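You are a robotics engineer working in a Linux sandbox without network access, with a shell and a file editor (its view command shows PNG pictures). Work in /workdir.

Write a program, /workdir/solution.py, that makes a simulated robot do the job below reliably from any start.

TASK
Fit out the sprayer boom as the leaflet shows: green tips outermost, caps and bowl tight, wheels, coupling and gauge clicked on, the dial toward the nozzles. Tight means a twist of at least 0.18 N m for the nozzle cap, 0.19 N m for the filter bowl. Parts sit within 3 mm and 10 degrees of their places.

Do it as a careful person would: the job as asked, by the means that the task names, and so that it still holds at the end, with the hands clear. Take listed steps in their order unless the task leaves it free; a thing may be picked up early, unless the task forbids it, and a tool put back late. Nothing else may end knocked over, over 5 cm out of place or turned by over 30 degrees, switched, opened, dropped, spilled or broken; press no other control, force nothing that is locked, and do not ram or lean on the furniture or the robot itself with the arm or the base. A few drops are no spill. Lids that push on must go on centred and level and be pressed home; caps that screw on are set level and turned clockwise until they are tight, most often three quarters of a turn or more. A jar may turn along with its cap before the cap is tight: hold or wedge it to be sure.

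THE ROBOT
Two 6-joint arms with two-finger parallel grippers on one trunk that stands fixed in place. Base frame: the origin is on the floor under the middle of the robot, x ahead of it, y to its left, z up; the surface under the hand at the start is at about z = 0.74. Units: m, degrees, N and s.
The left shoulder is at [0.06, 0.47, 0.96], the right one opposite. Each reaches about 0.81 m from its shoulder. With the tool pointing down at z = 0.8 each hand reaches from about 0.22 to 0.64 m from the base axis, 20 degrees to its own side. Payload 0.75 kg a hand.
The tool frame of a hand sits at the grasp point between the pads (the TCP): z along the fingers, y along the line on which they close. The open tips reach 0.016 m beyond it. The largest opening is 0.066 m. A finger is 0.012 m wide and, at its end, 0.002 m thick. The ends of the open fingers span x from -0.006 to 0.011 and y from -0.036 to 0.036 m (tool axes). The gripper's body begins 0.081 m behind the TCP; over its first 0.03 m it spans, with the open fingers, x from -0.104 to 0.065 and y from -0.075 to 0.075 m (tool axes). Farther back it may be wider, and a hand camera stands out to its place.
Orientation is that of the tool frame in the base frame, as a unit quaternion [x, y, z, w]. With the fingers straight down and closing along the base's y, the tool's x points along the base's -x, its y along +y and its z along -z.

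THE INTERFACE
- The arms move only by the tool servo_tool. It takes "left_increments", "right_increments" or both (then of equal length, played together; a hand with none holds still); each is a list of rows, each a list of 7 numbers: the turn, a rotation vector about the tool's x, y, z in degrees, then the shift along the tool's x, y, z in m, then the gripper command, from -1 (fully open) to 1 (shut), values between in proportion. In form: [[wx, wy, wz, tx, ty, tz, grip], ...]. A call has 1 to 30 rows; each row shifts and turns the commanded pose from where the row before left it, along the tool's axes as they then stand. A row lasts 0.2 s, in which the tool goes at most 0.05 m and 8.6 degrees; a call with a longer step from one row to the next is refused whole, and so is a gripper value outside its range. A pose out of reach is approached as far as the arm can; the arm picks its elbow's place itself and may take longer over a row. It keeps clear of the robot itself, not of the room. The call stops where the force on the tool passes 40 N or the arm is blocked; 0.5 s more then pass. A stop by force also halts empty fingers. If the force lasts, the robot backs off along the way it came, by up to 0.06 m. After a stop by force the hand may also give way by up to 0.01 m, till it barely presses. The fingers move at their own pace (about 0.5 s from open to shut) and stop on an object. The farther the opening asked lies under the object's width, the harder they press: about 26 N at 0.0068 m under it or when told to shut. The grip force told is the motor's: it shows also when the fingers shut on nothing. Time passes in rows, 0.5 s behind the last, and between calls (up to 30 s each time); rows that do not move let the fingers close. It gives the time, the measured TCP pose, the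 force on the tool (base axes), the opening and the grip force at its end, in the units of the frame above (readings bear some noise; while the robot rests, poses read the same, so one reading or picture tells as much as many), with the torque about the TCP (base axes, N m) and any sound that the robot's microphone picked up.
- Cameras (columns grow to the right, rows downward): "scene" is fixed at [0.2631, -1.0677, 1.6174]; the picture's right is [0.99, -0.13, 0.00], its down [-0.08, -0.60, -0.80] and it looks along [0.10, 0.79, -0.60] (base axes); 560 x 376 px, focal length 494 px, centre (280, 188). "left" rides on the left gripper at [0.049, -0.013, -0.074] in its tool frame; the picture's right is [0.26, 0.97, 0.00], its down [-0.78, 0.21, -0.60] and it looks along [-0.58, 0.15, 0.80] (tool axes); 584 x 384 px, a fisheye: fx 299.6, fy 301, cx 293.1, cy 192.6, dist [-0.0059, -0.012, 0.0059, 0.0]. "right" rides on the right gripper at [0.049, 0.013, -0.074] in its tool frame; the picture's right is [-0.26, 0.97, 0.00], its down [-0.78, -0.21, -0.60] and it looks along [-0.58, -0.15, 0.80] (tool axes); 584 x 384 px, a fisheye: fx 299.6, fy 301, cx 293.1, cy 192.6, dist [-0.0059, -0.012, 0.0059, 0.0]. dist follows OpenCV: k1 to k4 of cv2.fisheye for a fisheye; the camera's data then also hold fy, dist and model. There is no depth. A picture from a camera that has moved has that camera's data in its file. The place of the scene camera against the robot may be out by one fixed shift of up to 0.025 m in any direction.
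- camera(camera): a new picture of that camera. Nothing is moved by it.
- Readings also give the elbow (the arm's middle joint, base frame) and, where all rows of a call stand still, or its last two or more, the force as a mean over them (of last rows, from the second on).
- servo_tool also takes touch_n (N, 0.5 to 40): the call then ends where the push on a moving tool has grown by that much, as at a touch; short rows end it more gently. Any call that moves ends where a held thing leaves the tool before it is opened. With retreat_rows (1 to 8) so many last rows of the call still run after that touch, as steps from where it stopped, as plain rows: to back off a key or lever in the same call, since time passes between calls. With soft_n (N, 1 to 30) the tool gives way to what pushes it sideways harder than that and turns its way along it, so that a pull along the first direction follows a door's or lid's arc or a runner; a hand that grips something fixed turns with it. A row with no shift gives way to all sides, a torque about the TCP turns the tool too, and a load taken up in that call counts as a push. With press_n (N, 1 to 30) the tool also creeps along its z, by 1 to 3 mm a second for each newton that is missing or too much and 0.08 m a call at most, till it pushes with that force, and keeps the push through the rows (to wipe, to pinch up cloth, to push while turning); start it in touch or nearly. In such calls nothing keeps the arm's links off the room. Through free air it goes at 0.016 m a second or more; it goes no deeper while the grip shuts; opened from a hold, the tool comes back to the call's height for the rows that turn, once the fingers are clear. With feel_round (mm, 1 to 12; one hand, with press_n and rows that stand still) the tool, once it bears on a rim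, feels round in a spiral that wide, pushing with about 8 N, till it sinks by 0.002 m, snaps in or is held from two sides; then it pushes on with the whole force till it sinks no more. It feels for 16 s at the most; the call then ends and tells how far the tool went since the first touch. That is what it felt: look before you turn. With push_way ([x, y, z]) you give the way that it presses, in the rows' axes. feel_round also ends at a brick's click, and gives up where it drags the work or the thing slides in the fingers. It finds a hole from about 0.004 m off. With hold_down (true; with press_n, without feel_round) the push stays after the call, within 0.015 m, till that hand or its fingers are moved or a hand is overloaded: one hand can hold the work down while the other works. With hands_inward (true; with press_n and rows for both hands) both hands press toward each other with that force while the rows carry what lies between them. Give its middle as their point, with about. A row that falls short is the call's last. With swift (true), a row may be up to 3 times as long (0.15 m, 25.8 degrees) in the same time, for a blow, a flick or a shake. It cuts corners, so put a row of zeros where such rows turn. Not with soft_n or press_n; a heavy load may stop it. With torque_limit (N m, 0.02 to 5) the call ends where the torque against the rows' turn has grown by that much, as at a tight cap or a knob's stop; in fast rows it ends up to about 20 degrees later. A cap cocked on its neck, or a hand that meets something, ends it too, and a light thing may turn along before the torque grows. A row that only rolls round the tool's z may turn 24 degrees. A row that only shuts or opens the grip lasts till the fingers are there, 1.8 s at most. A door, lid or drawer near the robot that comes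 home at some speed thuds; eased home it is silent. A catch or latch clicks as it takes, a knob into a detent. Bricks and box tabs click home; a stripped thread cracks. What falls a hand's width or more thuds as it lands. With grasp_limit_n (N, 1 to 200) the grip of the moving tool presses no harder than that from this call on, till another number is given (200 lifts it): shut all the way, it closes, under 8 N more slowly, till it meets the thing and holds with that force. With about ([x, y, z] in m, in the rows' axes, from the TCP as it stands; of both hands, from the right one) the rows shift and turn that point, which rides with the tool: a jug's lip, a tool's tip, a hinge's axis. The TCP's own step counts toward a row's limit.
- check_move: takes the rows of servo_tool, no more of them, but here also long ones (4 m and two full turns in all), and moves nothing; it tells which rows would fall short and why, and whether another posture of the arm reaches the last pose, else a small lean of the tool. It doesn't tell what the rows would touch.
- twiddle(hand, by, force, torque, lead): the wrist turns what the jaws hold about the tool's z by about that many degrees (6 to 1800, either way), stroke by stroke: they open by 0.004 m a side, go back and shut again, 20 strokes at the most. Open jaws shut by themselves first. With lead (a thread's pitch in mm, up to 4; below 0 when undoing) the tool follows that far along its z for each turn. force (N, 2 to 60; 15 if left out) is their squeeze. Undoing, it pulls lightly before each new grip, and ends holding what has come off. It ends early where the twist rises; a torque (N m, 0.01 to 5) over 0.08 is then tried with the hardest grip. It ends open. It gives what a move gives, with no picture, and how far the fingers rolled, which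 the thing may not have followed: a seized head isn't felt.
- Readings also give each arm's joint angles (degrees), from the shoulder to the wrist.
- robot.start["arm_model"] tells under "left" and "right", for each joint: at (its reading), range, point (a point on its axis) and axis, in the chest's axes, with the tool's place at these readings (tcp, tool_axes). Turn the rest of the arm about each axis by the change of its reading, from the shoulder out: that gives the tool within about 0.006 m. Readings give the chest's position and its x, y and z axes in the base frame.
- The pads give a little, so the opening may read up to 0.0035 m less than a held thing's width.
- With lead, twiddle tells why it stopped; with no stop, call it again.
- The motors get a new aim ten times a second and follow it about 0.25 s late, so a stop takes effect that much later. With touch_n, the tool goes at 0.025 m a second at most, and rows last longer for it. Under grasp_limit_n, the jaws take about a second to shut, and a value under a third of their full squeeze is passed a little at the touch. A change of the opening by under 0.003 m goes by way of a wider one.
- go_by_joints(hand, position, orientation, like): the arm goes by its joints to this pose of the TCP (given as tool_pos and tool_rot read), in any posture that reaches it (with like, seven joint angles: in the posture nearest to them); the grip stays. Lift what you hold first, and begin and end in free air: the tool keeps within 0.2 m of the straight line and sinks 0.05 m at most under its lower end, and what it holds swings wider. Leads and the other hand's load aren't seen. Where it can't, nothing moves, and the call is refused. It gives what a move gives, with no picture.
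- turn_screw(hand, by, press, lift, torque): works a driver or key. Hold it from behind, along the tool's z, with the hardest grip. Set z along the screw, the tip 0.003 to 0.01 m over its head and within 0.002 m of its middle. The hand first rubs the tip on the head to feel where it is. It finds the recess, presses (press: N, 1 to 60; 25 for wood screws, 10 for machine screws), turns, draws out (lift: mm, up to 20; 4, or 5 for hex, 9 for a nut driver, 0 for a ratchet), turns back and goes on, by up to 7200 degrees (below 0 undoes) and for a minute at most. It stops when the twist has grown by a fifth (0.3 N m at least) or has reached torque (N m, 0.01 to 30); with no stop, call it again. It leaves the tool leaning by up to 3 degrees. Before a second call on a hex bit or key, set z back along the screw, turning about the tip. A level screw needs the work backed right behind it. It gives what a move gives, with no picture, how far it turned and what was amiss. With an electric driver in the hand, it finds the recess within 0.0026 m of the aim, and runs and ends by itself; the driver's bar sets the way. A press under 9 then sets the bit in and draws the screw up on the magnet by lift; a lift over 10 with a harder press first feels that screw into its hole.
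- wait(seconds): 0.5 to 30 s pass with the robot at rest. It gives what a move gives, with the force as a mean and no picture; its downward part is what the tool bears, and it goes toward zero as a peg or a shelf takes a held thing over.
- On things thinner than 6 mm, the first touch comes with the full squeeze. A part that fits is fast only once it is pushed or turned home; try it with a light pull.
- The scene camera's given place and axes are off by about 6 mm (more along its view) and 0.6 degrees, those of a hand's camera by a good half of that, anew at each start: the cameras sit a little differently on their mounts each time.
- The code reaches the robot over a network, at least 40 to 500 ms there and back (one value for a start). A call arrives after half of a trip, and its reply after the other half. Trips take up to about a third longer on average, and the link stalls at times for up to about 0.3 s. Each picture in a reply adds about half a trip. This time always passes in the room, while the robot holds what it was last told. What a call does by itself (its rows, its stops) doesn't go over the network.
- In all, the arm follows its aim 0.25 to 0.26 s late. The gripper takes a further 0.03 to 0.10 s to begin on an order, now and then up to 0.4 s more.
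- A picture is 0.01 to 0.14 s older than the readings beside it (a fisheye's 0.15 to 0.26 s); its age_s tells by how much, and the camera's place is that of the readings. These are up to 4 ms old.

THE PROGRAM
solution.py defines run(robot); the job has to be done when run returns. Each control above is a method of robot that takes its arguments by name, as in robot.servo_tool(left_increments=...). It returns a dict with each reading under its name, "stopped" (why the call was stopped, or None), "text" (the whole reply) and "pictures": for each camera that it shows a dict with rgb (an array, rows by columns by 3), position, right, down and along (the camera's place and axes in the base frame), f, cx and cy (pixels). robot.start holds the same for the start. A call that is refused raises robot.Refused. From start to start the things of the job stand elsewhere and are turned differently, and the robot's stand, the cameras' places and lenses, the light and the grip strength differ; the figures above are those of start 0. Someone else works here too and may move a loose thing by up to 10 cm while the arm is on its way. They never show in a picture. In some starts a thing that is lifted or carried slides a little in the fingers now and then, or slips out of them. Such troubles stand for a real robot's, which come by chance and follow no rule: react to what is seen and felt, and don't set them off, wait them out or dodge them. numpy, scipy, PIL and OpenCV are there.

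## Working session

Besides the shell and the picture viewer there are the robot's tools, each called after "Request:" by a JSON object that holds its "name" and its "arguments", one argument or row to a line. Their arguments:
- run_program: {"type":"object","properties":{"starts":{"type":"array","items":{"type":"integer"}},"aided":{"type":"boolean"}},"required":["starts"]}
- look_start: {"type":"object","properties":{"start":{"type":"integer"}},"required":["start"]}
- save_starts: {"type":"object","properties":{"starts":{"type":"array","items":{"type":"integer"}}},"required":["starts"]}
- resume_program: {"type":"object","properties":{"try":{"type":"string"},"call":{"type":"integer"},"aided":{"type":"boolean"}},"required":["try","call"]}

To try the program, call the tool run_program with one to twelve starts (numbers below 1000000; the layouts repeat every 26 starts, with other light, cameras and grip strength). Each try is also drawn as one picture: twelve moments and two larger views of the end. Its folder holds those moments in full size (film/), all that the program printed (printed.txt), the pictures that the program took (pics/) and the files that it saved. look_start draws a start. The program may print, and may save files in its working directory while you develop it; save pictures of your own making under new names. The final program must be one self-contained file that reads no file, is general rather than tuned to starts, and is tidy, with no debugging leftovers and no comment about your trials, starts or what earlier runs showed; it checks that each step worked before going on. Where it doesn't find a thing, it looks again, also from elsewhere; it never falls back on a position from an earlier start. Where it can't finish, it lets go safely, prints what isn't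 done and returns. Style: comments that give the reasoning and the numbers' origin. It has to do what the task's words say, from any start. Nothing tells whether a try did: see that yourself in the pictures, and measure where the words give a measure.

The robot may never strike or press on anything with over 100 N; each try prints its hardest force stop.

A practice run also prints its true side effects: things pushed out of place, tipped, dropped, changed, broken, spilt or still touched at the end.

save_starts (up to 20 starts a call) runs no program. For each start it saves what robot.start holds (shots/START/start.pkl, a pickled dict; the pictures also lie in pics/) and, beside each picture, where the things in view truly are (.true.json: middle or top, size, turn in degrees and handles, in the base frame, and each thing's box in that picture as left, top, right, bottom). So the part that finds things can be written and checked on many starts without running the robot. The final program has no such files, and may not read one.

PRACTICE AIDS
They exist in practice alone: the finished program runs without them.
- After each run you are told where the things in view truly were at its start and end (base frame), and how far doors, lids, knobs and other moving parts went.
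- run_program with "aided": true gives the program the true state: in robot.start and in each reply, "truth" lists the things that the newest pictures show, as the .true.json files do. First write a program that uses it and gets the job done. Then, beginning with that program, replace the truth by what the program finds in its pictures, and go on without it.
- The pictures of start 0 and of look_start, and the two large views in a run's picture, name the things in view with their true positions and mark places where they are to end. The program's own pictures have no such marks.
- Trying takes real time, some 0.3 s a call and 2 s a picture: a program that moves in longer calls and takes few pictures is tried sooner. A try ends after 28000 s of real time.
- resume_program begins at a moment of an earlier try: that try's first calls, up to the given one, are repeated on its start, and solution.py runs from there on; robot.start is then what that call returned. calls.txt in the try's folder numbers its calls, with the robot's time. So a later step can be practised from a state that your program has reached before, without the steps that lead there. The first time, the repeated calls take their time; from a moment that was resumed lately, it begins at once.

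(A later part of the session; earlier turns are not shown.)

```bash
cd /workdir && cat src/80_job.py | sed -n 1,420p
```

```text
# ---------------------------------------------------------------- handling a part

class Hold:
    """A part in a hand."""

    FORCE = 30      # N; naming a force also makes the jaws shut gently

    def __init__(self, crew, arm, thing, grasp):
        self.crew, self.arm, self.thing, self.kind, self.grasp = crew, arm, thing, thing.kind, grasp
        self.in_hand, self.width, self.carried = inv(arm.hand) @ thing.pose, grasp.width, False
        self.pinch = UP * apply(grasp.pose, -4 * MM * UP)[2]    # the point of its axis between the pads

    @property
    def pose(self):
        return self.arm.hand @ self.in_hand

    @property
    def points(self):
        return apply(self.in_hand, self.kind.shape.points)

    def hand_for(self, pose):
        return pose @ inv(self.in_hand)

    def height_over(self, pose):
        return (self.pose - pose)[2, 3]

    def cost_at(self, pose, relief):
        """What speaks against letting the part go at a pose. The last 3 mm it can drop."""
        return pose_cost(self.arm, relief, self.hand_for(raised(pose, 3 * MM)), hand_skin(self.grasp.opening))

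    def state(self, tag, end):  #D
        arm = self.arm  #D
        note('    ' + tag, 'foot', (self.pose - end)[:3, 3] / MM, 'goal', (arm.goal @ self.in_hand - end)[2, 3] / MM, 'F', arm.reply[arm.side + '_contact_force'], 'w', arm.width / MM)  #D
  #D
    def grip(self):
        if self.width and not self.thing.standing:      # feel first: a hard grip on a rim would shoot the part away
            self.arm.set_opening(0, grasp_limit_n=4)
            note('    feel', self.arm.width / MM, self.arm.reply[self.arm.side + '_grip_force'])  #D
            self.check()
        self.arm.set_opening(0, grasp_limit_n=self.FORCE)
        note('    shut', self.arm.width / MM, self.arm.reply[self.arm.side + '_grip_force'], 'pinch', apply(self.in_hand, self.pinch) / MM)  #D
        self.width = self.width or max(self.arm.width, 9 * MM)      # a rescue is content with any hold
        self.check()

    def check(self):
        """The pads give, so the opening reads up to 3.5 mm under the part's width."""
        if not -4.5 * MM < self.arm.width - self.width < 3 * MM:
            raise Trouble(f"the {self.kind.name} is not in the hand as it should be")

    def lift(self, height):
        self.carried = True
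        self.arm.go(raised(self.arm.hand, height), 6 * MM, rest=1)
        self.look()

    def loosen(self):
        self.arm.relax()
        self.arm.set_opening(max(self.grasp.opening, self.arm.width + 4 * MM))
        self.carried = False

    def release(self):
        self.loosen()
        hand = self.arm.hand
        self.arm.go(raised(hand, max(30 * MM, (self.crew.over(hand) - hand)[2, 3])), 7 * MM)

    def push(self, pose, height):
        """Sends the part to a height over a pose, and tells by how much it stays above that."""
        self.arm.go(self.hand_for(raised(pose, height)), 2 * MM, free=False)
        self.state('push', pose)  #D
        self.check()
        return self.height_over(pose) - height

    def bear(self, pose, force, spiral=0.0):
        """Presses the part down where it rests, and maybe slides it round in a spiral that widens to a radius."""
        hand = self.hand_for(raised(pose, self.height_over(pose)))
        shares = np.linspace(0.25, 1, 24 * (spiral > 0))
        circling = [shift(yaw_matrix(8 * np.pi * share)[:, 0] * share * spiral) @ hand for share in shares]
        self.arm.follow(circling + [hand], free=False, push=force)
        self.state('stir' if spiral else 'bear %d' % force, pose)  #D
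        self.check()

    def look(self, trust=1.2):
        """Measures how the part sits between the fingers.

        A far slide is believed only if it explains the picture better by the factor trust, as shade can mimic one.
        """
        self.check()
        arm, shape, pinch, axis = self.arm, self.kind.shape, apply(self.in_hand, self.pinch), self.in_hand[:3, 2]
        if abs(axis[1]) > 0.3:      # pinched askew, just to be laid elsewhere
            return
        glance = self.crew.glance(arm, [(shape, self.pose)])
        # The pads centre the part and square it up; it can only slide between them, pivot in the pinch and roll.
        hand = arm.hand
        pose = hand @ shift(-EY * pinch[1]) @ turn_about(pinch, swing(axis, axis * [1, 0, 1])) @ self.in_hand
        axes = np.kron(np.eye(2), hand[:3, :3].T)
        axes[:3, :3] = np.cross(hand[:3, 1], pose[:3, 2]), hand[:3, 1], pose[:3, 2]
        roll = (6 if self.kind.period else 0.1) * DEG       # a round part's does not show, and must not drift
        belief = axes.T @ spread(2 * DEG, 4 * DEG, roll, 1.5 * MM, 0.5 * MM, 1.5 * MM) @ axes

        def fitted(start):
            return Fit([(glance.view, glance.scene)], shape, start, belief, (12, 6, 3), self.pinch)

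        def merit(fit):
            distance = norm(apply(fit.pose, shape.centre) - glance.view.eye)
            return max(0, glance.match(shape, fit.pose)[0]) / distance ** 2 * fit.share ** 0.3

        fit, pivot = fitted(pose), apply(hand, pinch)
        slid = max((fitted(turn_about(pivot, rot(hand[:3, 1] * turn * DEG)) @ pose @ shift(-UP * drop * MM))
                    for turn, drop in ((0, 5), (0, 10), (18, 2), (-18, 2), (40, 2), (-40, 2))), key=merit)
        note('      slid?', round(fit.share, 2), round(slid.share, 2), round(merit(slid) / (merit(fit) + 1e-9), 2))  #D
        if merit(slid) > trust * merit(fit) and slid.share > fit.share:
            fit = fitted(slid.pose)
        new = inv(hand) @ fit.pose  #D
        note('    held', round(fit.share, 2), 'w', arm.width / MM, 'pinch', apply(new, self.pinch) / MM, 'dfoot', (new - self.in_hand)[:3, 3] / MM, 'drot', rotvec(new @ inv(self.in_hand)) / DEG, true(apply(fit.pose, shape.centre)))  #D
        keep(glance.view, Thing(self.kind, fit.pose))  #D
        if fit.share < 0.17:
            raise Trouble(f"the picture does not show how the {self.kind.name} is held")
        self.in_hand = inv(hand) @ fit.pose


class Screwing:
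    """Screws a held part down, stroke by stroke. Turns count clockwise from how it was set on.

    The hand often has to lean, so it circles the thread's axis instead of rolling about its own.
    """

    WIDE = 52 * MM      # an opening that clears the bowl and a cap's wings
    STEP = 12 * DEG     # a seated thread gains 0.03 N m a degree, so no step can strip it
    FREE, TIGHT = 0.1, 0.21     # N m: the most that a running thread shows, and a little over the task's twist

    def __init__(self, hold, seat, end):
        self.hold, self.arm, self.relief = hold, hold.arm, hold.crew.relief()
        self.pose, self.midway = raised(end, hold.height_over(end)), raised(end, seat.proud / 2)
        self.hand_turn, self.turned = 0.0, 0.0
        self.friction = []      # torques read while nothing resisted: the joints' own friction

    def hand_at(self, turn):
        return self.hold.hand_for(self.pose @ frame(yaw_matrix(-turn)))

    def room(self, sense):
        """The turn up to which the arm and the boom let the hand go, clockwise (1) or back (-1)."""
        hands = [self.hand_at(sense * turn * DEG) for turn in range(6, 121, 6)]
        costs = np.array([pose_cost(self.arm, self.relief, hand, hand_skin(self.WIDE), 5 * MM) for hand in hands])
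        return sense * 6 * DEG * np.cumprod(costs < min(21, costs[:4].max() + 1.5)).sum()

    def turn_to(self, turn, step, **options):
        turns = np.linspace(self.hand_turn, turn, int(abs(turn - self.hand_turn) / step) + 2)[1:]
        self.hand_turn = turn
        return self.arm.follow([self.hand_at(turn) for turn in turns], **options)

    def stroke(self):
        """Turns in steps, lightly pressed so that the thread takes, until it resists; gives the highest twist.

        Pads that slip walk off the part sideways, which also ends the stroke.
        """
        way, place, twists = self.room(1) - self.hand_turn, self.hold.pose[:3, 3], [0.0]
        count = max(2, int(np.ceil(way / self.STEP)))
        for _ in range(count):
            moved = self.turn_to(self.hand_turn + way / count, 5 * DEG, free=False, push=4)
            torque = self.arm.torque_about(self.pose[:3, 3])
            twists.append(torque - np.median(self.friction[-5:] or [torque]))
            if twists[-1] < self.FREE:
                self.friction.append(torque)
                self.turned += way / count
            note('    step', round(self.hand_turn / DEG), round(self.turned / DEG), 'twist', twists[-1], 'T', torque, self.arm.reply[self.arm.side + '_wrist_torque'][2], 'F', self.arm.force, 'w', self.arm.width / MM, 'drift', (self.hold.pose[:3, 3] - place) / MM)  #D
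            if (not moved or twists[-1] > self.TIGHT or min(twists[-2:]) > self.FREE
                    or norm(level(self.hold.pose[:3, 3] - place)) > 4.5 * MM):
                break
        return max(twists[-2:])

    def regrip(self):
        """Opens, swings back and grips again: a cap clear of its wings or, if that leaves no stroke, on their ends."""
        hold, arm = self.hold, self.arm
        arm.relax()
        arm.set_opening(self.WIDE)
        if hold.kind is CAP or self.turned > 900 * DEG: arm.look(); note('    yaw', round((rotvec(self.pose)[2] - self.turned) / DEG), true(apply(self.pose, hold.kind.shape.centre)))  #D
        self.pose, hold.in_hand, hold.width = self.midway, inv(hold.grasp.pose), hold.grasp.width
        starts = np.arange(self.room(-1), self.room(1) - 14 * DEG, 3 * DEG)
        if hold.kind is CAP:
            wings = self.pose[:3, :3] @ yaw_matrix(-self.turned)[:, 0]
            along = np.array([abs(self.hand_at(turn)[:3, 1] @ wings) for turn in starts])
            between, on_ends = starts[along < np.sin(38 * DEG)], starts[along > np.cos(6 * DEG)]
            starts, hold.width = (between, hold.width) if len(between) else (on_ends, np.ptp(CAP.shape.points[:, 0]))
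        if len(starts) == 0:
            raise Trouble(f"there is no room to turn the {hold.kind.name}")
        self.turn_to(starts[0] - 4 * DEG, 7 * DEG)
        self.turn_to(starts[0], 5 * DEG)
        self.friction = self.friction[-2:] + [arm.torque_about(self.pose[:3, 3])]
        note('    regrip', round(starts[0] / DEG), 'friction', np.array(self.friction))  #D
        if norm((arm.hand - self.hand_at(starts[0]))[:3, 3]) > 2 * MM:
            arm.settle(self.hand_at(starts[0]), 2 * MM)
        hold.grip()

    def tighten(self, limit):
        """Goes on until the part has withstood the twist in two grips in a row; gives up at a limit of turn."""
        withstood = 0
        for _ in range(45):
            before = self.turned
            tight = self.stroke() > self.TIGHT
            withstood = tight + withstood * (self.turned - before < 1.5 * self.STEP)
            if withstood == 2 or self.turned > limit:
                break
            self.regrip()
        return withstood > 0


class Job(Crew):
    """Works through the leaflet."""

    TRIES = 7       # for a seat; a part that is moved or slips costs one or two

    def __init__(self, robot):
        super().__init__(robot)
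        self.hold, self.last_seen, self.tried = None, None, []
        self.done, self.disturbed, self.doubted = set(), set(), set()       # disturbed: worked on since it was seen
        self.fast = dict.fromkeys(SEATS, False)     # as far as feel and sound tell
        self.tries, self.turned = dict.fromkeys(SEATS, 0), dict.fromkeys(SEATS, 0.0)

    # --- getting a part

    def choose(self, seat):
        """The handiest part for a seat. If one has been moved or dropped, it is looked for first."""
        kind = seat.kind
        needed = sum(other.kind is kind and other not in self.bench.fitted for other in SEATS)
        distances = 0 * self.spots[:, 0] if self.last_seen is None else norm(level(self.spots - self.last_seen))
        self.search(0.04 + np.exp(-(distances / 0.13) ** 2), lambda: len(self.stock(kind)) >= needed, [kind])
        things = self.stock(kind) or [thing for thing in self.bench.things if thing.kind is kind]
        if not things:
            self.tries[seat] += 2 * (kind in self.bench.elusive)
            self.bench.elusive.add(kind)
            for thing in list(self.bench.things):       # one of them may have been taken for another kind
                if thing.kind.hue == kind.hue and thing in self.bench.things:
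                    self.inspect(self.nearest_arm(thing), thing)
            raise Trouble(f"no {kind.name} is to be seen")
        return min(things, key=lambda thing: Planner(self.arms, self.bench, thing, seat).direct.cost)

    def inspect(self, arm, thing, hand=None):
        """Looks at a part and its neighbours from the side, then from over the planned grip or from another side."""
        self.last_seen, over = thing.centre, arm.hand if hand is None else self.over(hand)
        self.stand_back(arm, thing.centre, over)
        aslant = self.glance(arm)
        if hand is None:
            self.stand_back(arm, thing.centre, arm.hand)
        else:
            self.travel(arm, over)
        close = self.glance(arm)
        before = thing.pose  #D
        self.bench.examine(thing, aslant, close)
        note('    moved', (thing.pose - before)[:3, 3] / MM, rotvec(thing.pose @ inv(before)) / DEG, 'tilt', round(angle_between(thing.pose[:3, 2], UP) / DEG), true(thing.centre))  #D
        keep(aslant.view, thing); keep(close.view, thing)  #D
        for glance in aslant, close:
            self.bench.notice(glance, but=thing)
        if thing not in self.bench.things:
            raise Trouble(f"the {thing.kind.name} is not where it was thought to be")

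    def approach(self, thing, seat, plan=Planner.best):
        """Plans a part's next move and takes the hand over it; plans anew if the close look differs."""
        for again in range(4):
            planner = Planner(self.arms, self.bench, thing, seat)
            move = plan(planner)
            if move.cost == np.inf:
                if again:
                    raise Trouble(f"no hand gets at the {thing.kind.name}")
                self.inspect(self.nearest_arm(thing), thing)
                continue
            before, points = planner.start @ move.grasp.pose, hand_skin(move.grasp.opening)
            planned, self.tried = pose_cost(move.arm, planner.relief, before, points), [before]
            note('  pick', thing.kind.name, thing.centre, move.arm.side, 'direct' if move is planner.direct else 'rescue' if move.end is None else 'relay %d' % (angle_between(move.end[:3, 2], UP) / DEG), round(move.cost, 1), 'pitch', round(angle_between(move.grasp.pose[:3, 2], -UP) / DEG), 'lean', round(angle_between(before[:3, 2], -UP) / DEG), 'open', move.grasp.opening / MM)  #D
            centre = thing.centre
            self.inspect(move.arm, thing, before)
            hand = thing.pose @ move.grasp.pose
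            apart, bent = norm(level((hand - before)[:3, 3])), norm(rotvec(hand @ inv(before)))
            cost = pose_cost(move.arm, self.relief(thing), raised(hand, max(0, (before - hand)[2, 3])), points)
            if move.end is not None and apart < 10 * MM and bent < 15 * DEG and cost < min(planned + 4, 10):
                return move, move is planner.direct
            # In a tight spot the pictures' own scatter changes the verdict, so a plan stands if they differ no more.
            if norm(thing.centre - centre) < (2 if again else 0.7) * MM and bent < 8 * DEG:
                grasp = move.grasp._replace(pose=inv(thing.pose) @ shift(level(thing.centre - centre) / 2) @ before)
                return move._replace(grasp=grasp), move is planner.direct
        raise Trouble(f"the pictures disagree on how the {thing.kind.name} rests")

    def take(self, arm, thing, grasp):
        """Comes down on a part and grips it. The aim is corrected above its neighbours, above itself and at the end."""
        hand, arm.opening = thing.pose @ grasp.pose, grasp.opening
        over_part = apply(thing.pose, thing.kind.shape.points)[:, 2].max() - hand[2, 3] + 8 * MM
        over_others = self.relief(thing).rise(apply(hand, hand_skin(grasp.opening)), 6 * MM) + 4 * MM
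        if over_others > over_part:
            arm.settle(raised(hand, over_others), np.array([1.2, 1.2, 2.5]) * MM)
        arm.settle(raised(hand, over_part), 2 * MM)
        arm.settle(hand, np.array([2 if thing.standing else 1.2, 1.2, 1.5]) * MM)
        self.hold = Hold(self, arm, thing, grasp)
        self.hold.grip()

    def pick_up(self, thing, move):
        self.take(move.arm, thing, move.grasp)
        self.bench.things.remove(thing)
        self.hold.lift(25 * MM)

    def hemmed_in(self):
        """The parts on the boom's plate that would be hard to get at once the boom fills up."""
        relief = Relief(self.bench.fixtures() + [(seat.kind.shape, seat.pose(self.boom.pose))
                                                 for seat in SEATS if seat.joint == LOOSE])
        return [thing for thing in self.bench.things if thing.kind.grips and self.boom.near(thing.centre, 15 * MM)
                and all(Choices(arm, relief, thing.kind, thing.pose).costs.min() > 3 for arm in self.arms)]

    def lay_aside(self, thing):
        seat = next(seat for seat in SEATS if seat.kind is thing.kind)
        self.pick_up(thing, self.approach(thing, seat, Planner.rescue)[0])
        self.put_away()

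    def fetch(self, seat):
        """Gets a part into a hand that can take it to the seat; gives the pose in which it is to end there."""
        thing = self.choose(seat)
        for _ in range(Planner.STAGES + 2):
            move, direct = self.approach(thing, seat)
            self.pick_up(thing, move)
            if direct:
                return move.end
            if move.end is None:
                self.put_away()
            else:
                self.lower(self.carry(move.end, 15 * MM))
        raise Trouble(f"the {thing.kind.name} does not stay as it is set down")

    def carry(self, pose, height, any_spin=True, proud=0.0):
        """Takes the held part to a height over a pose, and sees whether it has slid on the way.

        Gives that pose, turned about the upright if a slide calls for it. proud: how far above it the hand will let go.
        """
        hold, relief = self.hold, self.relief()
        for tolerated in np.array([6, 8, 12]) * DEG:
            spins = np.arange(-180, 180, 12) * DEG if any_spin else np.zeros(1)
            poses = [turn_about(apply(pose, hold.kind.shape.centre), yaw_matrix(spin)) @ pose for spin in spins]
            costs = [hold.cost_at(raised(pose, proud), relief) for pose in poses] + abs(spins) / (12 * DEG)
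            if costs.min() == np.inf:
                break
            pose = poses[costs.argmin()]
            hand = hold.hand_for(raised(pose, height))
            self.travel(hold.arm, hand, hold.points)
            hold.look()
            slide = norm(rotvec(hold.hand_for(pose) @ inv(hand)))
            if slide < tolerated and hold.cost_at(raised(pose, proud), relief) < np.inf:
                return pose
        raise Trouble(f"the {hold.kind.name} has slid too far in the fingers")

    def lower(self, pose):
        """Lowers the part until the bench holds it back, and lets go.

        In free air the hand's lag stays under 1.5 mm, and the force under 2.5 N.
        """
        hold = self.hold
        try:
            hold.arm.settle(raised(hold.hand_for(pose), 5 * MM), 2 * MM)
        except Trouble:
            self.bench.bumps = self.bench.bumps[-1:] + [pose[:3, 3]]
            raise
        for depth in (1, 3, 5, 7):
            if hold.push(pose, -depth * MM) / (1.5 * MM) + hold.arm.force[2] / 2.5 > 2:
                break
        hold.thing.pose = pose
        self.bench.things.append(hold.thing)
        self.let_go()

    def put_away(self):
        """Lays the held part on a free spot: as it rested before if the hand can do that, else as it hangs."""
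        hold, relief = self.hold, self.relief()
        spots = free_spots(self.bench, relief, lambda place: norm(place - hold.pose[:3, 3])
                           + 3 * abs(norm(place - hold.arm.shoulder) - 0.52), 6)
        for turn in hold.thing.pose[:3, :3], hold.pose[:3, :3]:
            rest = hold.kind.laid(turn)
            poses = [upright(*spot[:2], yaw) @ rest for spot in spots for yaw in np.arange(0, 360, 20) * DEG]
            costs = [hold.cost_at(pose, relief) + 3 * norm(level((pose - hold.pose)[:3, 3])) for pose in poses]
            if min(costs) < np.inf:
                pose, hold.width = poses[np.argmin(costs)], hold.arm.width
                self.travel(hold.arm, hold.hand_for(raised(pose, 20 * MM)), hold.points)
                with contextlib.suppress(Trouble):
                    hold.look()
                if hold.cost_at(pose, relief) < np.inf:
                    return self.lower(pose)
        raise Trouble(f"there is no place to lay the {hold.kind.name}")

    def let_go(self):
        self.last_seen = self.hold.pose[:3, 3]
        self.hold.release()
        self.hold = None

    # --- fitting it

    def slide_on(self, seat, end):
        """Lowers the part in short steps, feeling round where it catches; tells whether it went on."""
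        hold, stirs = self.hold, 4
        while hold.height_over(end) > seat.proud + Seat.SLACK:
            held_back = hold.push(end, max(hold.height_over(end) - 8 * MM, seat.proud - 2 * MM))
            if held_back > 4 * MM and hold.height_over(end) > seat.proud + Seat.SLACK:
                if stirs == 0:
                    return False
                before = hold.height_over(end)
                hold.bear(end, 5, 3 * MM)
                stirs = stirs - 1 if hold.height_over(end) < before - 1 * MM else 0
        return True

    def insert(self, seat, end):
        """Sets the part over its seat by a picture that shows both, and lowers it; if it catches, looks again."""
        hold, headroom = self.hold, (25 if seat.kind is CAP else 10) * MM     # a cap has the tip to clear
        for _ in range(4):
            self.disturbed.add(seat)
            end = self.carry(end, seat.depth + headroom, seat.any_spin, seat.proud)
            for height in (6 * MM, 3 * MM):
                hold.arm.go(hold.hand_for(raised(end, seat.depth + height)), 2.5 * MM)
                hold.state('over', end)  #D
            went_on = self.slide_on(seat, end)
            if went_on and (seat.kind is not CAP or self.tip_shows(*seat.under)):
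                hold.carried = False
                return end
            hold.arm.go(raised(hold.arm.hand, seat.depth + 8 * MM - hold.height_over(end)), 3 * MM, rest=1)
            if went_on:
                raise Trouble(f"no tip shows through the {seat.name}")
            hold.look(trust=1.03)
        raise Trouble(f"the {seat.name} does not go on")
```

```bash
cd /workdir && cat src/70_plan.py
```

```text
# ---------------------------------------------------------------- keeping clear

def skin(corners, spacing):
    """Points all over the convex hull of some corners, given in mm."""
    corners, points = np.array(list(corners), float), []
    for a, b, c in corners[ConvexHull(corners).simplices]:
        shares = grid(*[np.linspace(0, 1, int(2 * norm(side) / spacing) + 2) for side in (b - a, c - a)])
        points.append(a + shares[shares.sum(1) < 1.001] @ [b - a, c - a])
    points = np.concatenate([corners, *points])
    thinned = np.unique((points / spacing).round(), axis=0, return_index=True)[1]
    return points[np.union1d(thinned, range(len(corners)))] * MM


# The hand as seen from the side: a finger with its knuckle; the rail, the camera, the bracket and the wrist.
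FINGER_CORNERS = FINGER_WEDGE + [(x, y, z) for y in (5, 30) for x, z in ((-27, -68), (25, -68), (-20, -95), (15, -95))]
FINGER_SKIN, FINE_FINGER_SKIN = skin(FINGER_CORNERS, 5), skin(FINGER_CORNERS, 2)
BODY_SKIN = np.concatenate([skin(itertools.product(*sides), 14) for sides in (
    ((-25, 18), (-77, 77), (-92, -125)), ((18, 66), (-25, 25), (-84, -112)),
    ((-113, -25), (-26, 26), (-118, -168)), ((-40, 35), (-35, 35), (-105, -250)))])


def hand_skin(opening, finger=FINGER_SKIN):
    finger = finger + EY * opening / 2
    return np.concatenate([finger, finger * [1, -1, 1], BODY_SKIN])


class Relief:
    """The heights of all that is on the bench. A hand that is above them can also go straight up."""

    CELL, CORNER, SIZE = 1.5 * MM, np.array([0.1, -0.9]), np.array([600, 1200])
    MARGINS = 0, 1, 2, 3, 4, 6, 8       # in cells
    patches = {}

    def __init__(self, solids):
        heights = np.full(self.SIZE, TABLE_Z, np.float32)
        heights[:self._cells(np.array([0.18, 0]))[0]] = 0.85      # the stand that bears the arms
        for shape, pose in solids:
            key = shape, pose.tobytes()
            if key not in self.patches:
                self.patches[key] = self._patch(shape, pose)
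            cells, tops = self.patches[key]
            heights[cells] = np.maximum(heights[cells], tops)
        # Heights are known better than places, so a margin counts only a third upward.
        self.maps = np.stack([cv2.dilate(heights, cv2.getStructuringElement(cv2.MORPH_ELLIPSE, (2 * n + 1,) * 2))
                              + np.float32(n * self.CELL / 3) for n in self.MARGINS], -1)

    def _cells(self, points):
        return np.clip(np.round((points[..., :2] - self.CORNER) / self.CELL).astype(int), 0, self.SIZE - 1)

    def _patch(self, shape, pose):
        outline = self._cells(apply(pose, shape.points))
        cells = grid(*(np.arange(low, high + 1) for low, high in zip(outline.min(0), outline.max(0))))
        eye = apply(pose, shape.centre) + 30 * UP
        rays = unit(np.c_[self.CORNER + cells * self.CELL, np.full(len(cells), TABLE_Z)] - eye)
        batches = np.array_split(rays @ pose[:3, :3], len(rays) // 4000 + 1)    # all at once would take too much memory
        depths = np.concatenate([shape.cast(apply(inv(pose), eye), batch)[0] for batch in batches])
        return tuple(cells.T), eye[2] + depths * rays[:, 2]

    def clearance(self, points):
        """The widest margin that these points all keep; below 0 if they touch something."""
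        kept = (points[:, 2:] > self.maps[tuple(self._cells(points).T)]).all(0).sum()
        return (-1, *self.MARGINS)[kept] * self.CELL

    def rise(self, points, margin=12 * MM):
        """How far the points have to go up to keep a margin."""
        return (self.maps[(*self._cells(points).T, self.MARGINS.index(round(margin / self.CELL)))] - points[:, 2]).max()


class FineRelief(Relief):
    """The same for tight spots: finer, over the 0.3 m round a point."""

    CELL, SIZE = 0.5 * MM, np.array([600, 600])
    MARGINS = 0, 2, 3, 4, 5, 6, 7, 8, 10, 12, 16

    def __init__(self, solids, middle):
        self.CORNER, self.patches = middle[:2] - self.SIZE * self.CELL / 2, {}
        super().__init__(solids)


# ---------------------------------------------------------------- planning a part's way

SPARE = 8 * MM      # of opening, on the way in and out

Grasp = collections.namedtuple("Grasp", "pose width opening")       # pose: the hand's, in the part's frame
Move = collections.namedtuple("Move", "cost arm grasp end")         # end: the part's pose, or None for anywhere
NO_MOVE = Move(np.inf, None, None, None)


def cheapest(moves):
    return min(moves, key=lambda move: move.cost)


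def between_fingers(points, margin):
    """Which points, given in the hand's frame, the closing fingers would sweep over or come near."""
    x, _, z = points.T
    return (z < margin) & (x > 0.35 * z - 5 * MM - margin) & (x < 5 * MM - 0.2 * z + margin)


@functools.lru_cache(None)
def surface(kind):
    """Points of a part's outlines from all sides."""
    outlines = [kind.shape.edges(yaw_matrix(a * DEG)[:, 0])[0] for a in range(0, 180, 20)]
    return np.unique(np.concatenate(outlines), axis=0)


@functools.lru_cache(None)
def pinch_pose(kind, pitch):
    """A hand that pinches a part across its axis, pitched about the line between the pads.

    It moves up the axis as far as it must to clear a flange; None if that takes it off the part.
    A lying part's flange gets a wider berth, most of all on the far side from the camera, whose depth is least sure.
    """
    flange = kind.shape.points[kind.round & (abs(kind.shape.points[:, 1]) > kind.grips[0][1] / 2 + 1.5 * MM)]
    lying = abs(pitch) > 50 * DEG
    depth = 3.2 * MM if lying else 4.5 * MM     # there is less room under a lying part's middle
    berth = 4.5 * MM if lying and pitch < 0 else 2.2 * MM
    for height in np.arange(kind.pinch + 2.5 * MM * (lying and len(flange) > 0), kind.height + 0.5 * MM, 0.5 * MM):
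        pose = frame(facing(0, pitch), UP * height) @ shift(UP * depth)
        if not between_fingers(apply(inv(pose), flange), berth).any():
            return pose
    return None


def pose_cost(arm, relief, hand, points, overtravel=0.0):
    """What speaks against working at a pose: strain there and on the way up, a tight squeeze, a strong lean."""
    cost = arm.strain(raised(hand, -overtravel))
    if cost < np.inf:
        cost = max(cost, arm.strain(raised(hand, 40 * MM)))
    if cost == np.inf:
        return cost
    clearance = relief.clearance(apply(hand, points))
    if clearance <= 0:
        return np.inf if clearance < 0 else 20.0
    # Lamps mirror in what the camera sees from straight above, and wash its colours out.
    glare = max(0.0, 1 - angle_between(hand[:3, :3] @ arm.mount[:3, 3], UP) / (27 * DEG))
    return cost + (4 * MM / clearance) ** 2 + (angle_between(hand[:3, 2], -UP) / (38 * DEG)) ** 3 + 0.7 * glare


class Choices:
    """The cost of each grasp, by grip and pitch, on a part at a pose."""

    PITCHES = np.r_[np.arange(-48, 49, 6), np.arange(55, 160, 7), -np.arange(55, 160, 7), 180] * DEG

    def __init__(self, arm, relief, kind, pose, grips=None, overtravel=0.0, letdowns=()):
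        self.arm, self.kind, self.pose, self.grips = arm, kind, pose, grips or kind.grips
        self.costs = np.full((len(self.grips), len(self.PITCHES)), np.inf)
        possible = [pinch_pose(kind, pitch) is not None for pitch in self.PITCHES]
        for i, (spin, width) in enumerate(self.grips):
            points = hand_skin(width + SPARE)
            downward = np.cos(self.PITCHES) * pose[2, 2] - np.sin(self.PITCHES) * (pose[2, :3] @ yaw_matrix(spin)[:, 0])
            if abs(pose[2, :3] @ yaw_matrix(spin)[:, 1]) < 0.25:    # both fingers at about one height
                for j in np.flatnonzero((downward > np.cos(80 * DEG)) & possible):
                    hand = pose @ self.grasp(i, j).pose
                    self.costs[i, j] = pose_cost(arm, relief, hand, points, overtravel) + distaste(hand, letdowns)
        # A part is pinched near its top, so a camera beyond that end sees only what the fingers shade.
        self.costs[:, self.PITCHES < -50 * DEG] += 1.2

    def grasp(self, i, j):
        spin, width = self.grips[i]
        return Grasp(frame(yaw_matrix(spin)) @ pinch_pose(self.kind, self.PITCHES[j]), width, width + SPARE)

    def move_to(self, places, any_spin):
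        """The best way to take the part to other choices' pose with one grasp.

        If it may end turned anyhow about its axis, the two ends need only share their pitch.
        """
        costs = self.costs + (places.costs.min(0) if any_spin else places.costs)
        i, j = np.unravel_index(costs.argmin(), costs.shape)
        hand = places.pose @ places.grasp(places.costs[:, j].argmin() if any_spin else i, j).pose
        return Move(costs[i, j], self.arm, self.grasp(i, j), hand @ inv(self.grasp(i, j).pose))


def distaste(hand, letdowns):
    """A cost for being like grasps that have failed, so that the next try differs."""
    return sum(4 * max(0.0, 1 - norm(rotvec(hand @ inv(other))) / (50 * DEG))
               for other in letdowns if norm((hand - other)[:3, 3]) < 15 * MM)


def free_spots(bench, relief, cost, count):
    """The cheapest places apart from each other, with 35 mm of bare bench all round."""
    places = apply(bench.boom.pose, grid(np.arange(-0.165, 0.15, 0.015), np.arange(-0.54, 0.55, 0.015), [0]))
    around = grid(*[np.array([-22, 0, 22]) * MM] * 2, [6 * MM])
    chosen = []
    for place in sorted(places, key=cost):
        apart = len(chosen) < count and all(norm(place - other) > 0.07 for other in chosen + bench.bumps)
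        if apart and relief.rise(place + around) < 0:
            chosen.append(place)
    return chosen


class Planner:
    """Plans a part's next move: to its seat if one grasp will do, else to a free spot on the way there.

    Setting a part down lets the other hand take over, and lets a fallen part be stood up in stages.
    """

    RELAY = 1.5     # the cost of setting a part down
    STAGES = 4      # each stands a part up by about 40 degrees at least, and one may go to changing hands

    def __init__(self, arms, bench, thing, seat):
        self.arms, self.bench, self.thing, self.kind = arms, bench, thing, thing.kind
        self.relief, self.any_spin = Relief(bench.fixtures() + bench.loose(thing)), seat.any_spin
        grips = [(spin * DEG, self.kind.grips[0][1]) for spin in range(0, 360, 12)] if self.any_spin else None
        sunk = bench.ground(thing.centre) - apply(thing.pose, self.kind.shape.points)[:, 2].min()
        self.start = raised(thing.pose, sunk if 0 < sunk < 5 * MM else 0)
        self.picks = [Choices(arm, self.relief, self.kind, self.start, letdowns=bench.letdowns) for arm in arms]
        home = seat.pose(bench.boom.pose)
        self.places = [Choices(arm, self.relief, self.kind, home, grips, seat.overtravel) for arm in arms]
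        if seat.joint == SCREWED:       # the hand needs room to turn: 24 degrees either way, better 60
            for places in self.places:
                turned = np.array([np.roll(places.costs, steps, 0) for steps in range(-5, 6)])
                places.costs = (turned[3:8].max(0) + np.minimum(turned, 12).mean(0)) / 2
        self.direct = cheapest(a.move_to(b, self.any_spin) for a, b in zip(self.picks, self.places))

    def choices(self, pose):
        return [Choices(arm, self.relief, self.kind, pose) for arm in self.arms]

    def in_place(self):
        """The best move for a part that is on its seat already, and so keeps its spin."""
        for picks, places in zip(self.picks, self.places):
            for i, (spin, _) in enumerate(picks.grips if self.any_spin else ()):
                step = round((spin + rotvec(inv(places.pose) @ self.start)[2]) / (12 * DEG)) % len(places.grips)
                picks.costs[i] += places.costs[step]
        return cheapest(a.move_to(b, self.any_spin) for a, b in zip(self.picks, self.places))

    def stations(self, rests):
        """Both hands' choices on the part, resting in these ways between the arms or near where it is."""
        def reaches(place):
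            return np.array([norm(place - arm.shoulder) for arm in self.arms])

        spots = free_spots(self.bench, self.relief, lambda place: reaches(place).max() + max(0, 0.32 - place[0]), 3)
        spots += free_spots(self.bench, self.relief,
                            lambda place: norm(place - self.thing.centre) + abs(reaches(place) - 0.5).min(), 2)
        return [self.choices(upright(*spot[:2], yaw) @ rest)
                for spot in spots for rest in rests for yaw in self.kind.yaws(rest, 45 * DEG)]

    def relay(self, stations):
        """The first move of the best way by some of these stations, with the cost of the whole way.

        The costs are indexed by station, arm, grip and pitch. Each round of the loop allows one more stop.
        """
        leaving = np.array([[choices.costs for choices in station] for station in stations])
        arriving = leaving.min(2, keepdims=True) if self.kind.round else leaving
        onward = np.array([places.costs.min(0, keepdims=True) if self.any_spin else places.costs
                           for places in self.places])
        for _ in range(self.STAGES):
            remaining = self.RELAY + (leaving + onward).min((1, 2, 3), keepdims=True)
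            onward = np.minimum(onward, (arriving + remaining).min(0))
        return cheapest(move._replace(cost=rest + move.cost) for rest, station in zip(remaining.flat, stations)
                        for a, b in zip(self.picks, station) for move in [a.move_to(b, self.kind.round)])

    def pinch(self, arm, relief, finger, way):
        """A move that pinches the part anyhow: high or low on it, shallow, off centre, askew or end to end.

        way: the hand's lean about x and y and its heading; the pinch's height on the part, offset and depth.
        """
        turn, (height, aside, depth) = rot([*way[:2], 0]) @ facing(way[2]), way[3:]
        hand = frame(turn, apply(self.start, UP * height)) @ shift((aside, 0, depth))
        points = apply(inv(hand) @ self.start, surface(self.kind))
        surely, maybe = (points[between_fingers(points, margin), 1] for margin in (-2 * MM, 1.5 * MM))
        if len(surely) == 0 or np.ptp(maybe) > FULL_OPENING - 6 * MM:
            return NO_MOVE
        hand, opening = hand @ shift(EY * (maybe.min() + maybe.max()) / 2), np.ptp(maybe) + 5 * MM
        unsure = (np.ptp(maybe) - np.ptp(surely)) / MM + (aside / (3 * MM)) ** 2 + 2 * MM / depth
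        cost = (pose_cost(arm, relief, hand, hand_skin(opening, finger)) + distaste(hand, self.bench.letdowns)
                + self.skew(turn) ** 2 + unsure)
        return Move(cost, arm, Grasp(inv(self.start) @ hand, None, opening), None)

    def skew(self, turn):
        """How far a hand is from square to the part; 1 is tolerable.

        The pads square the part up, which may tip a standing one but only swings a lying one round.
        """
        tolerable = (7 if self.thing.standing else 22) * DEG
        return abs(wrap(angle_between(turn[:, 1], self.start[:3, 2]), 90 * DEG)) / tolerable

    def rescue(self):
        """The safest move that just gets the part out: the best few pinches of a grid, refined in a finer relief."""
        steps = np.array([7 * DEG, 7 * DEG, 10 * DEG, 0.2 * self.kind.height, 2.5 * MM, 2.5 * MM])
        turns = [(way, rot([*way[:2], 0]) @ facing(way[2]))
                 for way in grid(range(-9, 10), range(-9, 10), range(36)) * steps[:3] if norm(way[:2]) < 65 * DEG]
        spots = grid((1.5, 2.5, 3.5, 4.5), (-1, 0, 1), (0.6, 1.6)) * steps[3:]
        ways = [(arm, np.r_[way, spot]) for way, turn in turns if self.skew(turn) < 2
                for arm in self.arms if arm.strain(frame(turn, self.thing.centre)) < np.inf for spot in spots]
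        fine = FineRelief(self.bench.fixtures() + self.bench.loose(self.thing), self.thing.centre), FINE_FINGER_SKIN
        for model, count in ((self.relief, FINGER_SKIN), 1500), (fine, 12):
            ways = sorted(ways, key=lambda entry: self.pinch(entry[0], *model, entry[1]).cost)[:count]
        moves, chance = [NO_MOVE], np.random.default_rng(0)
        for arm, way in ways:
            moves.append(self.pinch(arm, *fine, way))
            for _ in range(250):
                other = way + steps * chance.normal(0, 0.3, 6)
                other[3:] = np.clip(other[3:], spots.min(0), spots.max(0))
                move = self.pinch(arm, *fine, other)
                if move.cost < moves[-1].cost:
                    way, moves[-1] = other, move
        return cheapest(moves)

    def best(self):
        """The next move; it is self.direct if it ends at the seat."""
        move, stations = self.direct, []
        lying = [rest for rest in self.kind.rests[1:] if rest[2, 2] > -0.9 and not self.thing.standing]
        for good_enough, rests in ((self.RELAY + 1, self.kind.rests[:1]), (6, lying)):
            if move.cost > good_enough and rests:
                stations += self.stations(rests)
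                move = cheapest([move, self.relay(stations)])
        afterward = 5 if self.thing.standing else 10    # about what is still to do after a rescue
        if move.cost > afterward + 2:
            rescue = self.rescue()
            move = cheapest([move, rescue._replace(cost=rescue.cost + afterward)])
        return move


# ---------------------------------------------------------------- the leaflet's steps

LOOSE, SCREWED, CLICKED = "loose", "screwed", "clicked"


class Seat:
    """A part's place on the boom, in mm, with the heights of its foot as it meets its mate,
    when the hand has slid it on as far as it goes without force, and when it is home."""

    SLACK = 2.5 * MM

    def __init__(self, kind, x, y, joint, mouth, slid, home):
        self.kind, self.joint, self.any_spin = kind, joint, kind is not GAUGE
        self.place, self.depth, self.proud = np.array([x, y, home]) * MM, (mouth - home) * MM, (slid - home) * MM
        # The most turn that it can take: the threads run half a turn and three turns, and may take a turn to catch.
        self.thread = {CAP: 700, BOWL: 1900}.get(kind, 0) * DEG
        self.overtravel = 15 * MM if joint == CLICKED else 0.0      # the soft arm presses by being aimed lower
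        self.name = f"{kind.name} at {y} mm along the boom"

    def pose(self, boom):
        return boom @ shift(self.place)

    def has(self, boom, pose, height):
        """Whether a part at this pose is on the seat's axis, rightly turned, and no more than a height from home.

        The task allows 3 mm and 10 degrees; a little is kept back for the error of the pictures.
        """
        off = inv(self.pose(boom)) @ pose
        turn = angle_between(off[:3, 2], UP) if self.any_spin else norm(rotvec(off))
        return norm(off[:2, 3]) < self.SLACK and off[2, 3] < height + self.SLACK and turn < 8 * DEG

    @property
    def under(self):
        """The seat of the part that this one covers, if any."""
        return [seat for seat in SEATS[:SEATS.index(self)] if (seat.place[:2] == self.place[:2]).all()][-1:]


# The fingers meet the nozzle's rim before a strainer is home; it drops the rest of the way.
SEATS = ([Seat(STRAINER, NOZZLE_X, y, LOOSE, 74, 56, 48) for y in NOZZLE_YS]
         + [Seat(GREEN_TIP if abs(y) > 100 else RED_TIP, NOZZLE_X, y, LOOSE, 77, 72, 72) for y in NOZZLE_YS]
         + [Seat(CAP, NOZZLE_X, y, SCREWED, 79.5, 66, 64) for y in NOZZLE_YS]
         + [Seat(SCREEN, FEED_X, FILTER_Y, LOOSE, 60.4, 48, 48), Seat(BOWL, FEED_X, FILTER_Y, SCREWED, 100, 54, 48)]
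         + [Seat(WHEEL, VALVE_X, y, CLICKED, 69.7, 59.5, 57) for y in VALVE_YS]
         + [Seat(GAUGE, FEED_X, SOCKET_Y, CLICKED, 67.2, 51.5, 50),
            Seat(COUPLING, FEED_X, PLUG_Y, CLICKED, 71.9, 60, 52)])
```

```bash
cd /workdir && sed -n 420,700p src/80_job.py; cat build.sh; ls exp; ls -d */ | head -30; ls tries 2>/dev/null | tail -14
```

```text
        raise Trouble(f"the {seat.name} does not go on")

    def tip_shows(self, seat):
        """Whether a tip, which has lain loose for a while, pokes through the held cap. It is doubted only once.

        Its likeness is over 0.05 if it is there, and about -0.4 if it is not.
        """
        hold, view = self.hold, self.view(self.hold.arm, [(CAP.shape, self.hold.pose)])
        glance = Glance(view, [hold.arm.fingers(view), (BOOM, self.boom.pose), (CAP.shape, hold.pose)])
        note('    tip shows', glance.match(seat.kind.shape, seat.pose(self.boom.pose), 2)[1:3])  #D
        if seat in self.doubted or glance.match(seat.kind.shape, seat.pose(self.boom.pose), 2)[1] > -0.15:
            return True
        self.doubted.add(seat)
        return False

    def retake(self, seat):
        """Grips a part that is on its seat but not home; one that sits askew or spins freely is set on anew."""
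        thing = self.bench.fitted.pop(seat)
        self.disturbed.add(seat)
        move = Planner(self.arms, self.bench, thing, seat).in_place()
        self.tried = [thing.pose @ move.grasp.pose]
        if move.cost == np.inf:
            raise Trouble(f"no hand gets at the {seat.name}")
        self.bench.fitted[seat], move.arm.opening = thing, FULL_OPENING
        self.travel(move.arm, self.over(thing.pose @ move.grasp.pose))
        self.view(move.arm)
        del self.bench.fitted[seat]
        self.take(move.arm, thing, move.grasp)
        on_thread, spinning = self.turned[seat] > 60 * DEG, self.turned[seat] > seat.thread
        if (on_thread or seat.has(self.boom.pose, thing.pose, seat.proud)) and not spinning:
            return frame(swing(thing.pose[:3, 2], UP) @ thing.pose[:3, :3], seat.pose(self.boom.pose)[:3, 3])
        self.hold.lift(seat.depth + 8 * MM)
        self.turned[seat] = 0.0
        return self.insert(seat, move.end)

    def click(self, end):
        """Presses harder and harder, until the catch is heard or the fingers slide down the part.

        The wheels and the gauge take about 9 N, the coupling 20 N. A part that stays silent may rest beside its seat.
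        """
        hold = self.hold
        for force in range(6, 33, 3):
            if hold.arm.latched or hold.height_over(end) < -10 * MM:
                break
            if force == 27:
                self.check_on_seat(end)
            hold.bear(end, force, 1.2 * MM * (force == 27))
        if not hold.arm.latched:
            self.check_on_seat(end)
        hold.loosen()

    def check_on_seat(self, end):
        """Keeps hold of a part that has gone beside its seat, as it would fall between the pipes."""
        with contextlib.suppress(Trouble):
            self.hold.look(trust=1.03)
        note('    off seat', (self.hold.pose - end)[:3, 3] / MM)  #D
        if norm(level((self.hold.pose - end)[:3, 3])) > 8 * MM:
            self.hold.carried = True
            raise Trouble(f"the {self.hold.kind.name} has gone beside its seat")

    def screw(self, seat, end):
        screwing = Screwing(self.hold, seat, end)
        try:
            if self.turned[seat]:       # it may be tight already, so the friction has to be read in the air
                screwing.regrip()
            return screwing.tighten(seat.thread - self.turned[seat])
        finally:
            self.turned[seat] += screwing.turned

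    def attempt(self, seat):
        """One try at a seat, with a new part or with the one that is on it."""
        for arm in self.arms:
            arm.latched = self.fast[seat] and seat in self.bench.fitted     # a catch is heard only once
        self.fast[seat] = False
        self.doubted.discard(seat)
        if seat in self.bench.fitted:
            end = self.retake(seat)
        else:
            end, self.turned[seat] = self.insert(seat, self.fetch(seat)), 0.0
        if seat.joint == CLICKED:
            self.click(end)
        else:
            self.fast[seat] = seat.joint == LOOSE or self.screw(seat, end)
        self.let_go()

    def review(self, seat):
        """Looks how a seat's part sits: from one side, and unless it is plainly home, from a second."""
        arm, shape, home, glances = self.away[0], seat.kind.shape, seat.pose(self.boom.pose), []
        for _ in range(2):
            self.bench.fitted[seat] = Thing(seat.kind, raised(home, seat.proud))     # to be kept clear of
            self.stand_back(arm, apply(home, UP * max(seat.kind.height - 10 * MM, shape.centre[2])), arm.hand)
            del self.bench.fitted[seat]
            glances.append(self.glance(arm, [(shape, home)]))
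            pose = self.bench.seated(seat, glances)
            at_home = pose is not None and seat.has(self.boom.pose, pose, 0)
            if at_home:
                break
        note('  REVIEW', seat.name, len(glances), 'none' if pose is None else ((inv(home) @ pose)[:3, 3] / MM, round(angle_between(pose[:3, 2], UP) / DEG)), 'home', at_home, 'fast', self.fast[seat], arm.latched, true(apply(home, shape.centre)))  #D
        if pose is not None: keep(glances[-1].view, Thing(seat.kind, pose))  #D
        self.disturbed.discard(seat)
        self.done.discard(seat)
        if seat.joint == CLICKED:       # a catch may still take, or let go, as the fingers leave
            self.fast[seat] = arm.latched
        if pose is None:
            self.disturbed.update(seat.under)
            return
        if at_home:
            pose = frame(swing(pose[:3, 2], UP) @ pose[:3, :3], home[:3, 3])
            if self.fast[seat]:
                self.done.add(seat)
        self.bench.fitted[seat] = Thing(seat.kind, pose)

    def tidy_up(self):
        """Frees the hand after a step that went wrong, and looks at the seats that have been worked on."""
        for tries_left in range(5, -1, -1):
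            try:
                if self.hold and self.hold.carried and self.hold.arm.width > 4 * MM and tries_left > 2:
                    self.put_away()
                if self.hold:
                    self.let_go()
                while self.disturbed:
                    self.review(max(self.disturbed, key=SEATS.index))
                return
            except Trouble as trouble:
                note('TROUBLE in tidy_up', trouble)  #D
                if tries_left == 0:
                    raise trouble

    def try_to(self, step, subject):
        self.tried = []
        try:
            step(subject)
        except Trouble as trouble:
            note('TROUBLE', trouble)  #D
            print(f"Setback: {trouble}.")
            self.bench.letdowns += self.tried
        self.tidy_up()

    def fit_out(self):
        """Takes the seats in the leaflet's order, and tries each until it is seen to be done.

        Parts that lie between the pipes are laid aside first, while there is most room and nothing to knock off.
        """
        for _ in range(5):
            for thing in self.hemmed_in()[:1]:
                self.try_to(self.lay_aside, thing)
        while True:
            ready = [seat for seat in SEATS if seat not in self.done and self.tries[seat] < self.TRIES
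                     and all(other in self.bench.fitted for other in seat.under)]
            if not ready:
                return
            self.tries[ready[0]] += 1
            note('SEAT', ready[0].name, self.tries[ready[0]], 't', self.away[0].reply['time_s'])  #D
            self.try_to(self.attempt, ready[0])


def run(robot):
    job = Job(robot)
    failures = Trouble, robot.Refused, ValueError       # the last where a fit or a plan has nothing to go on
    try:
        job.survey()
        note('surveyed', time.process_time(), job.boom.pose[:2, 3], [(t.kind.name, (apply(inv(job.boom.pose), t.centre)[:2] / MM).round().tolist()) for t in job.bench.things if not t.kind.grips])  #D
        job.fit_out()
    except failures as trouble:
        note(traceback.format_exc())  #D
        print(f"Cannot go on: {trouble}.")
        with contextlib.suppress(*failures):
            job.tidy_up()
    for arm in job.away:
        with contextlib.suppress(*failures):
            job.park(arm)
    undone = [seat.name for seat in SEATS if seat not in job.done]
    print("Not done: " + "; ".join(undone) + "." if undone else "The boom is fitted out.")
#!/bin/bash
# build.sh exp/eN.py -> dev build; build.sh final -> clean build
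cd /workdir
if [ "$1" = final ]; then cat src/*.py | grep -v '#D$' > solution.py; else cat src/*.py exp/rec.py $1 > solution.py; fi
python3 -m py_compile solution.py && wc -l solution.py
base0.py
base1.py
e1.py
e10.py
e2.py
e3.py
e4.py
e5.py
e6.py
e7.py
e8.py
e9.py
rec.py
__pycache__/
bak/
exp/
pics/
runs/
shots/
src/
start0/
v/
```

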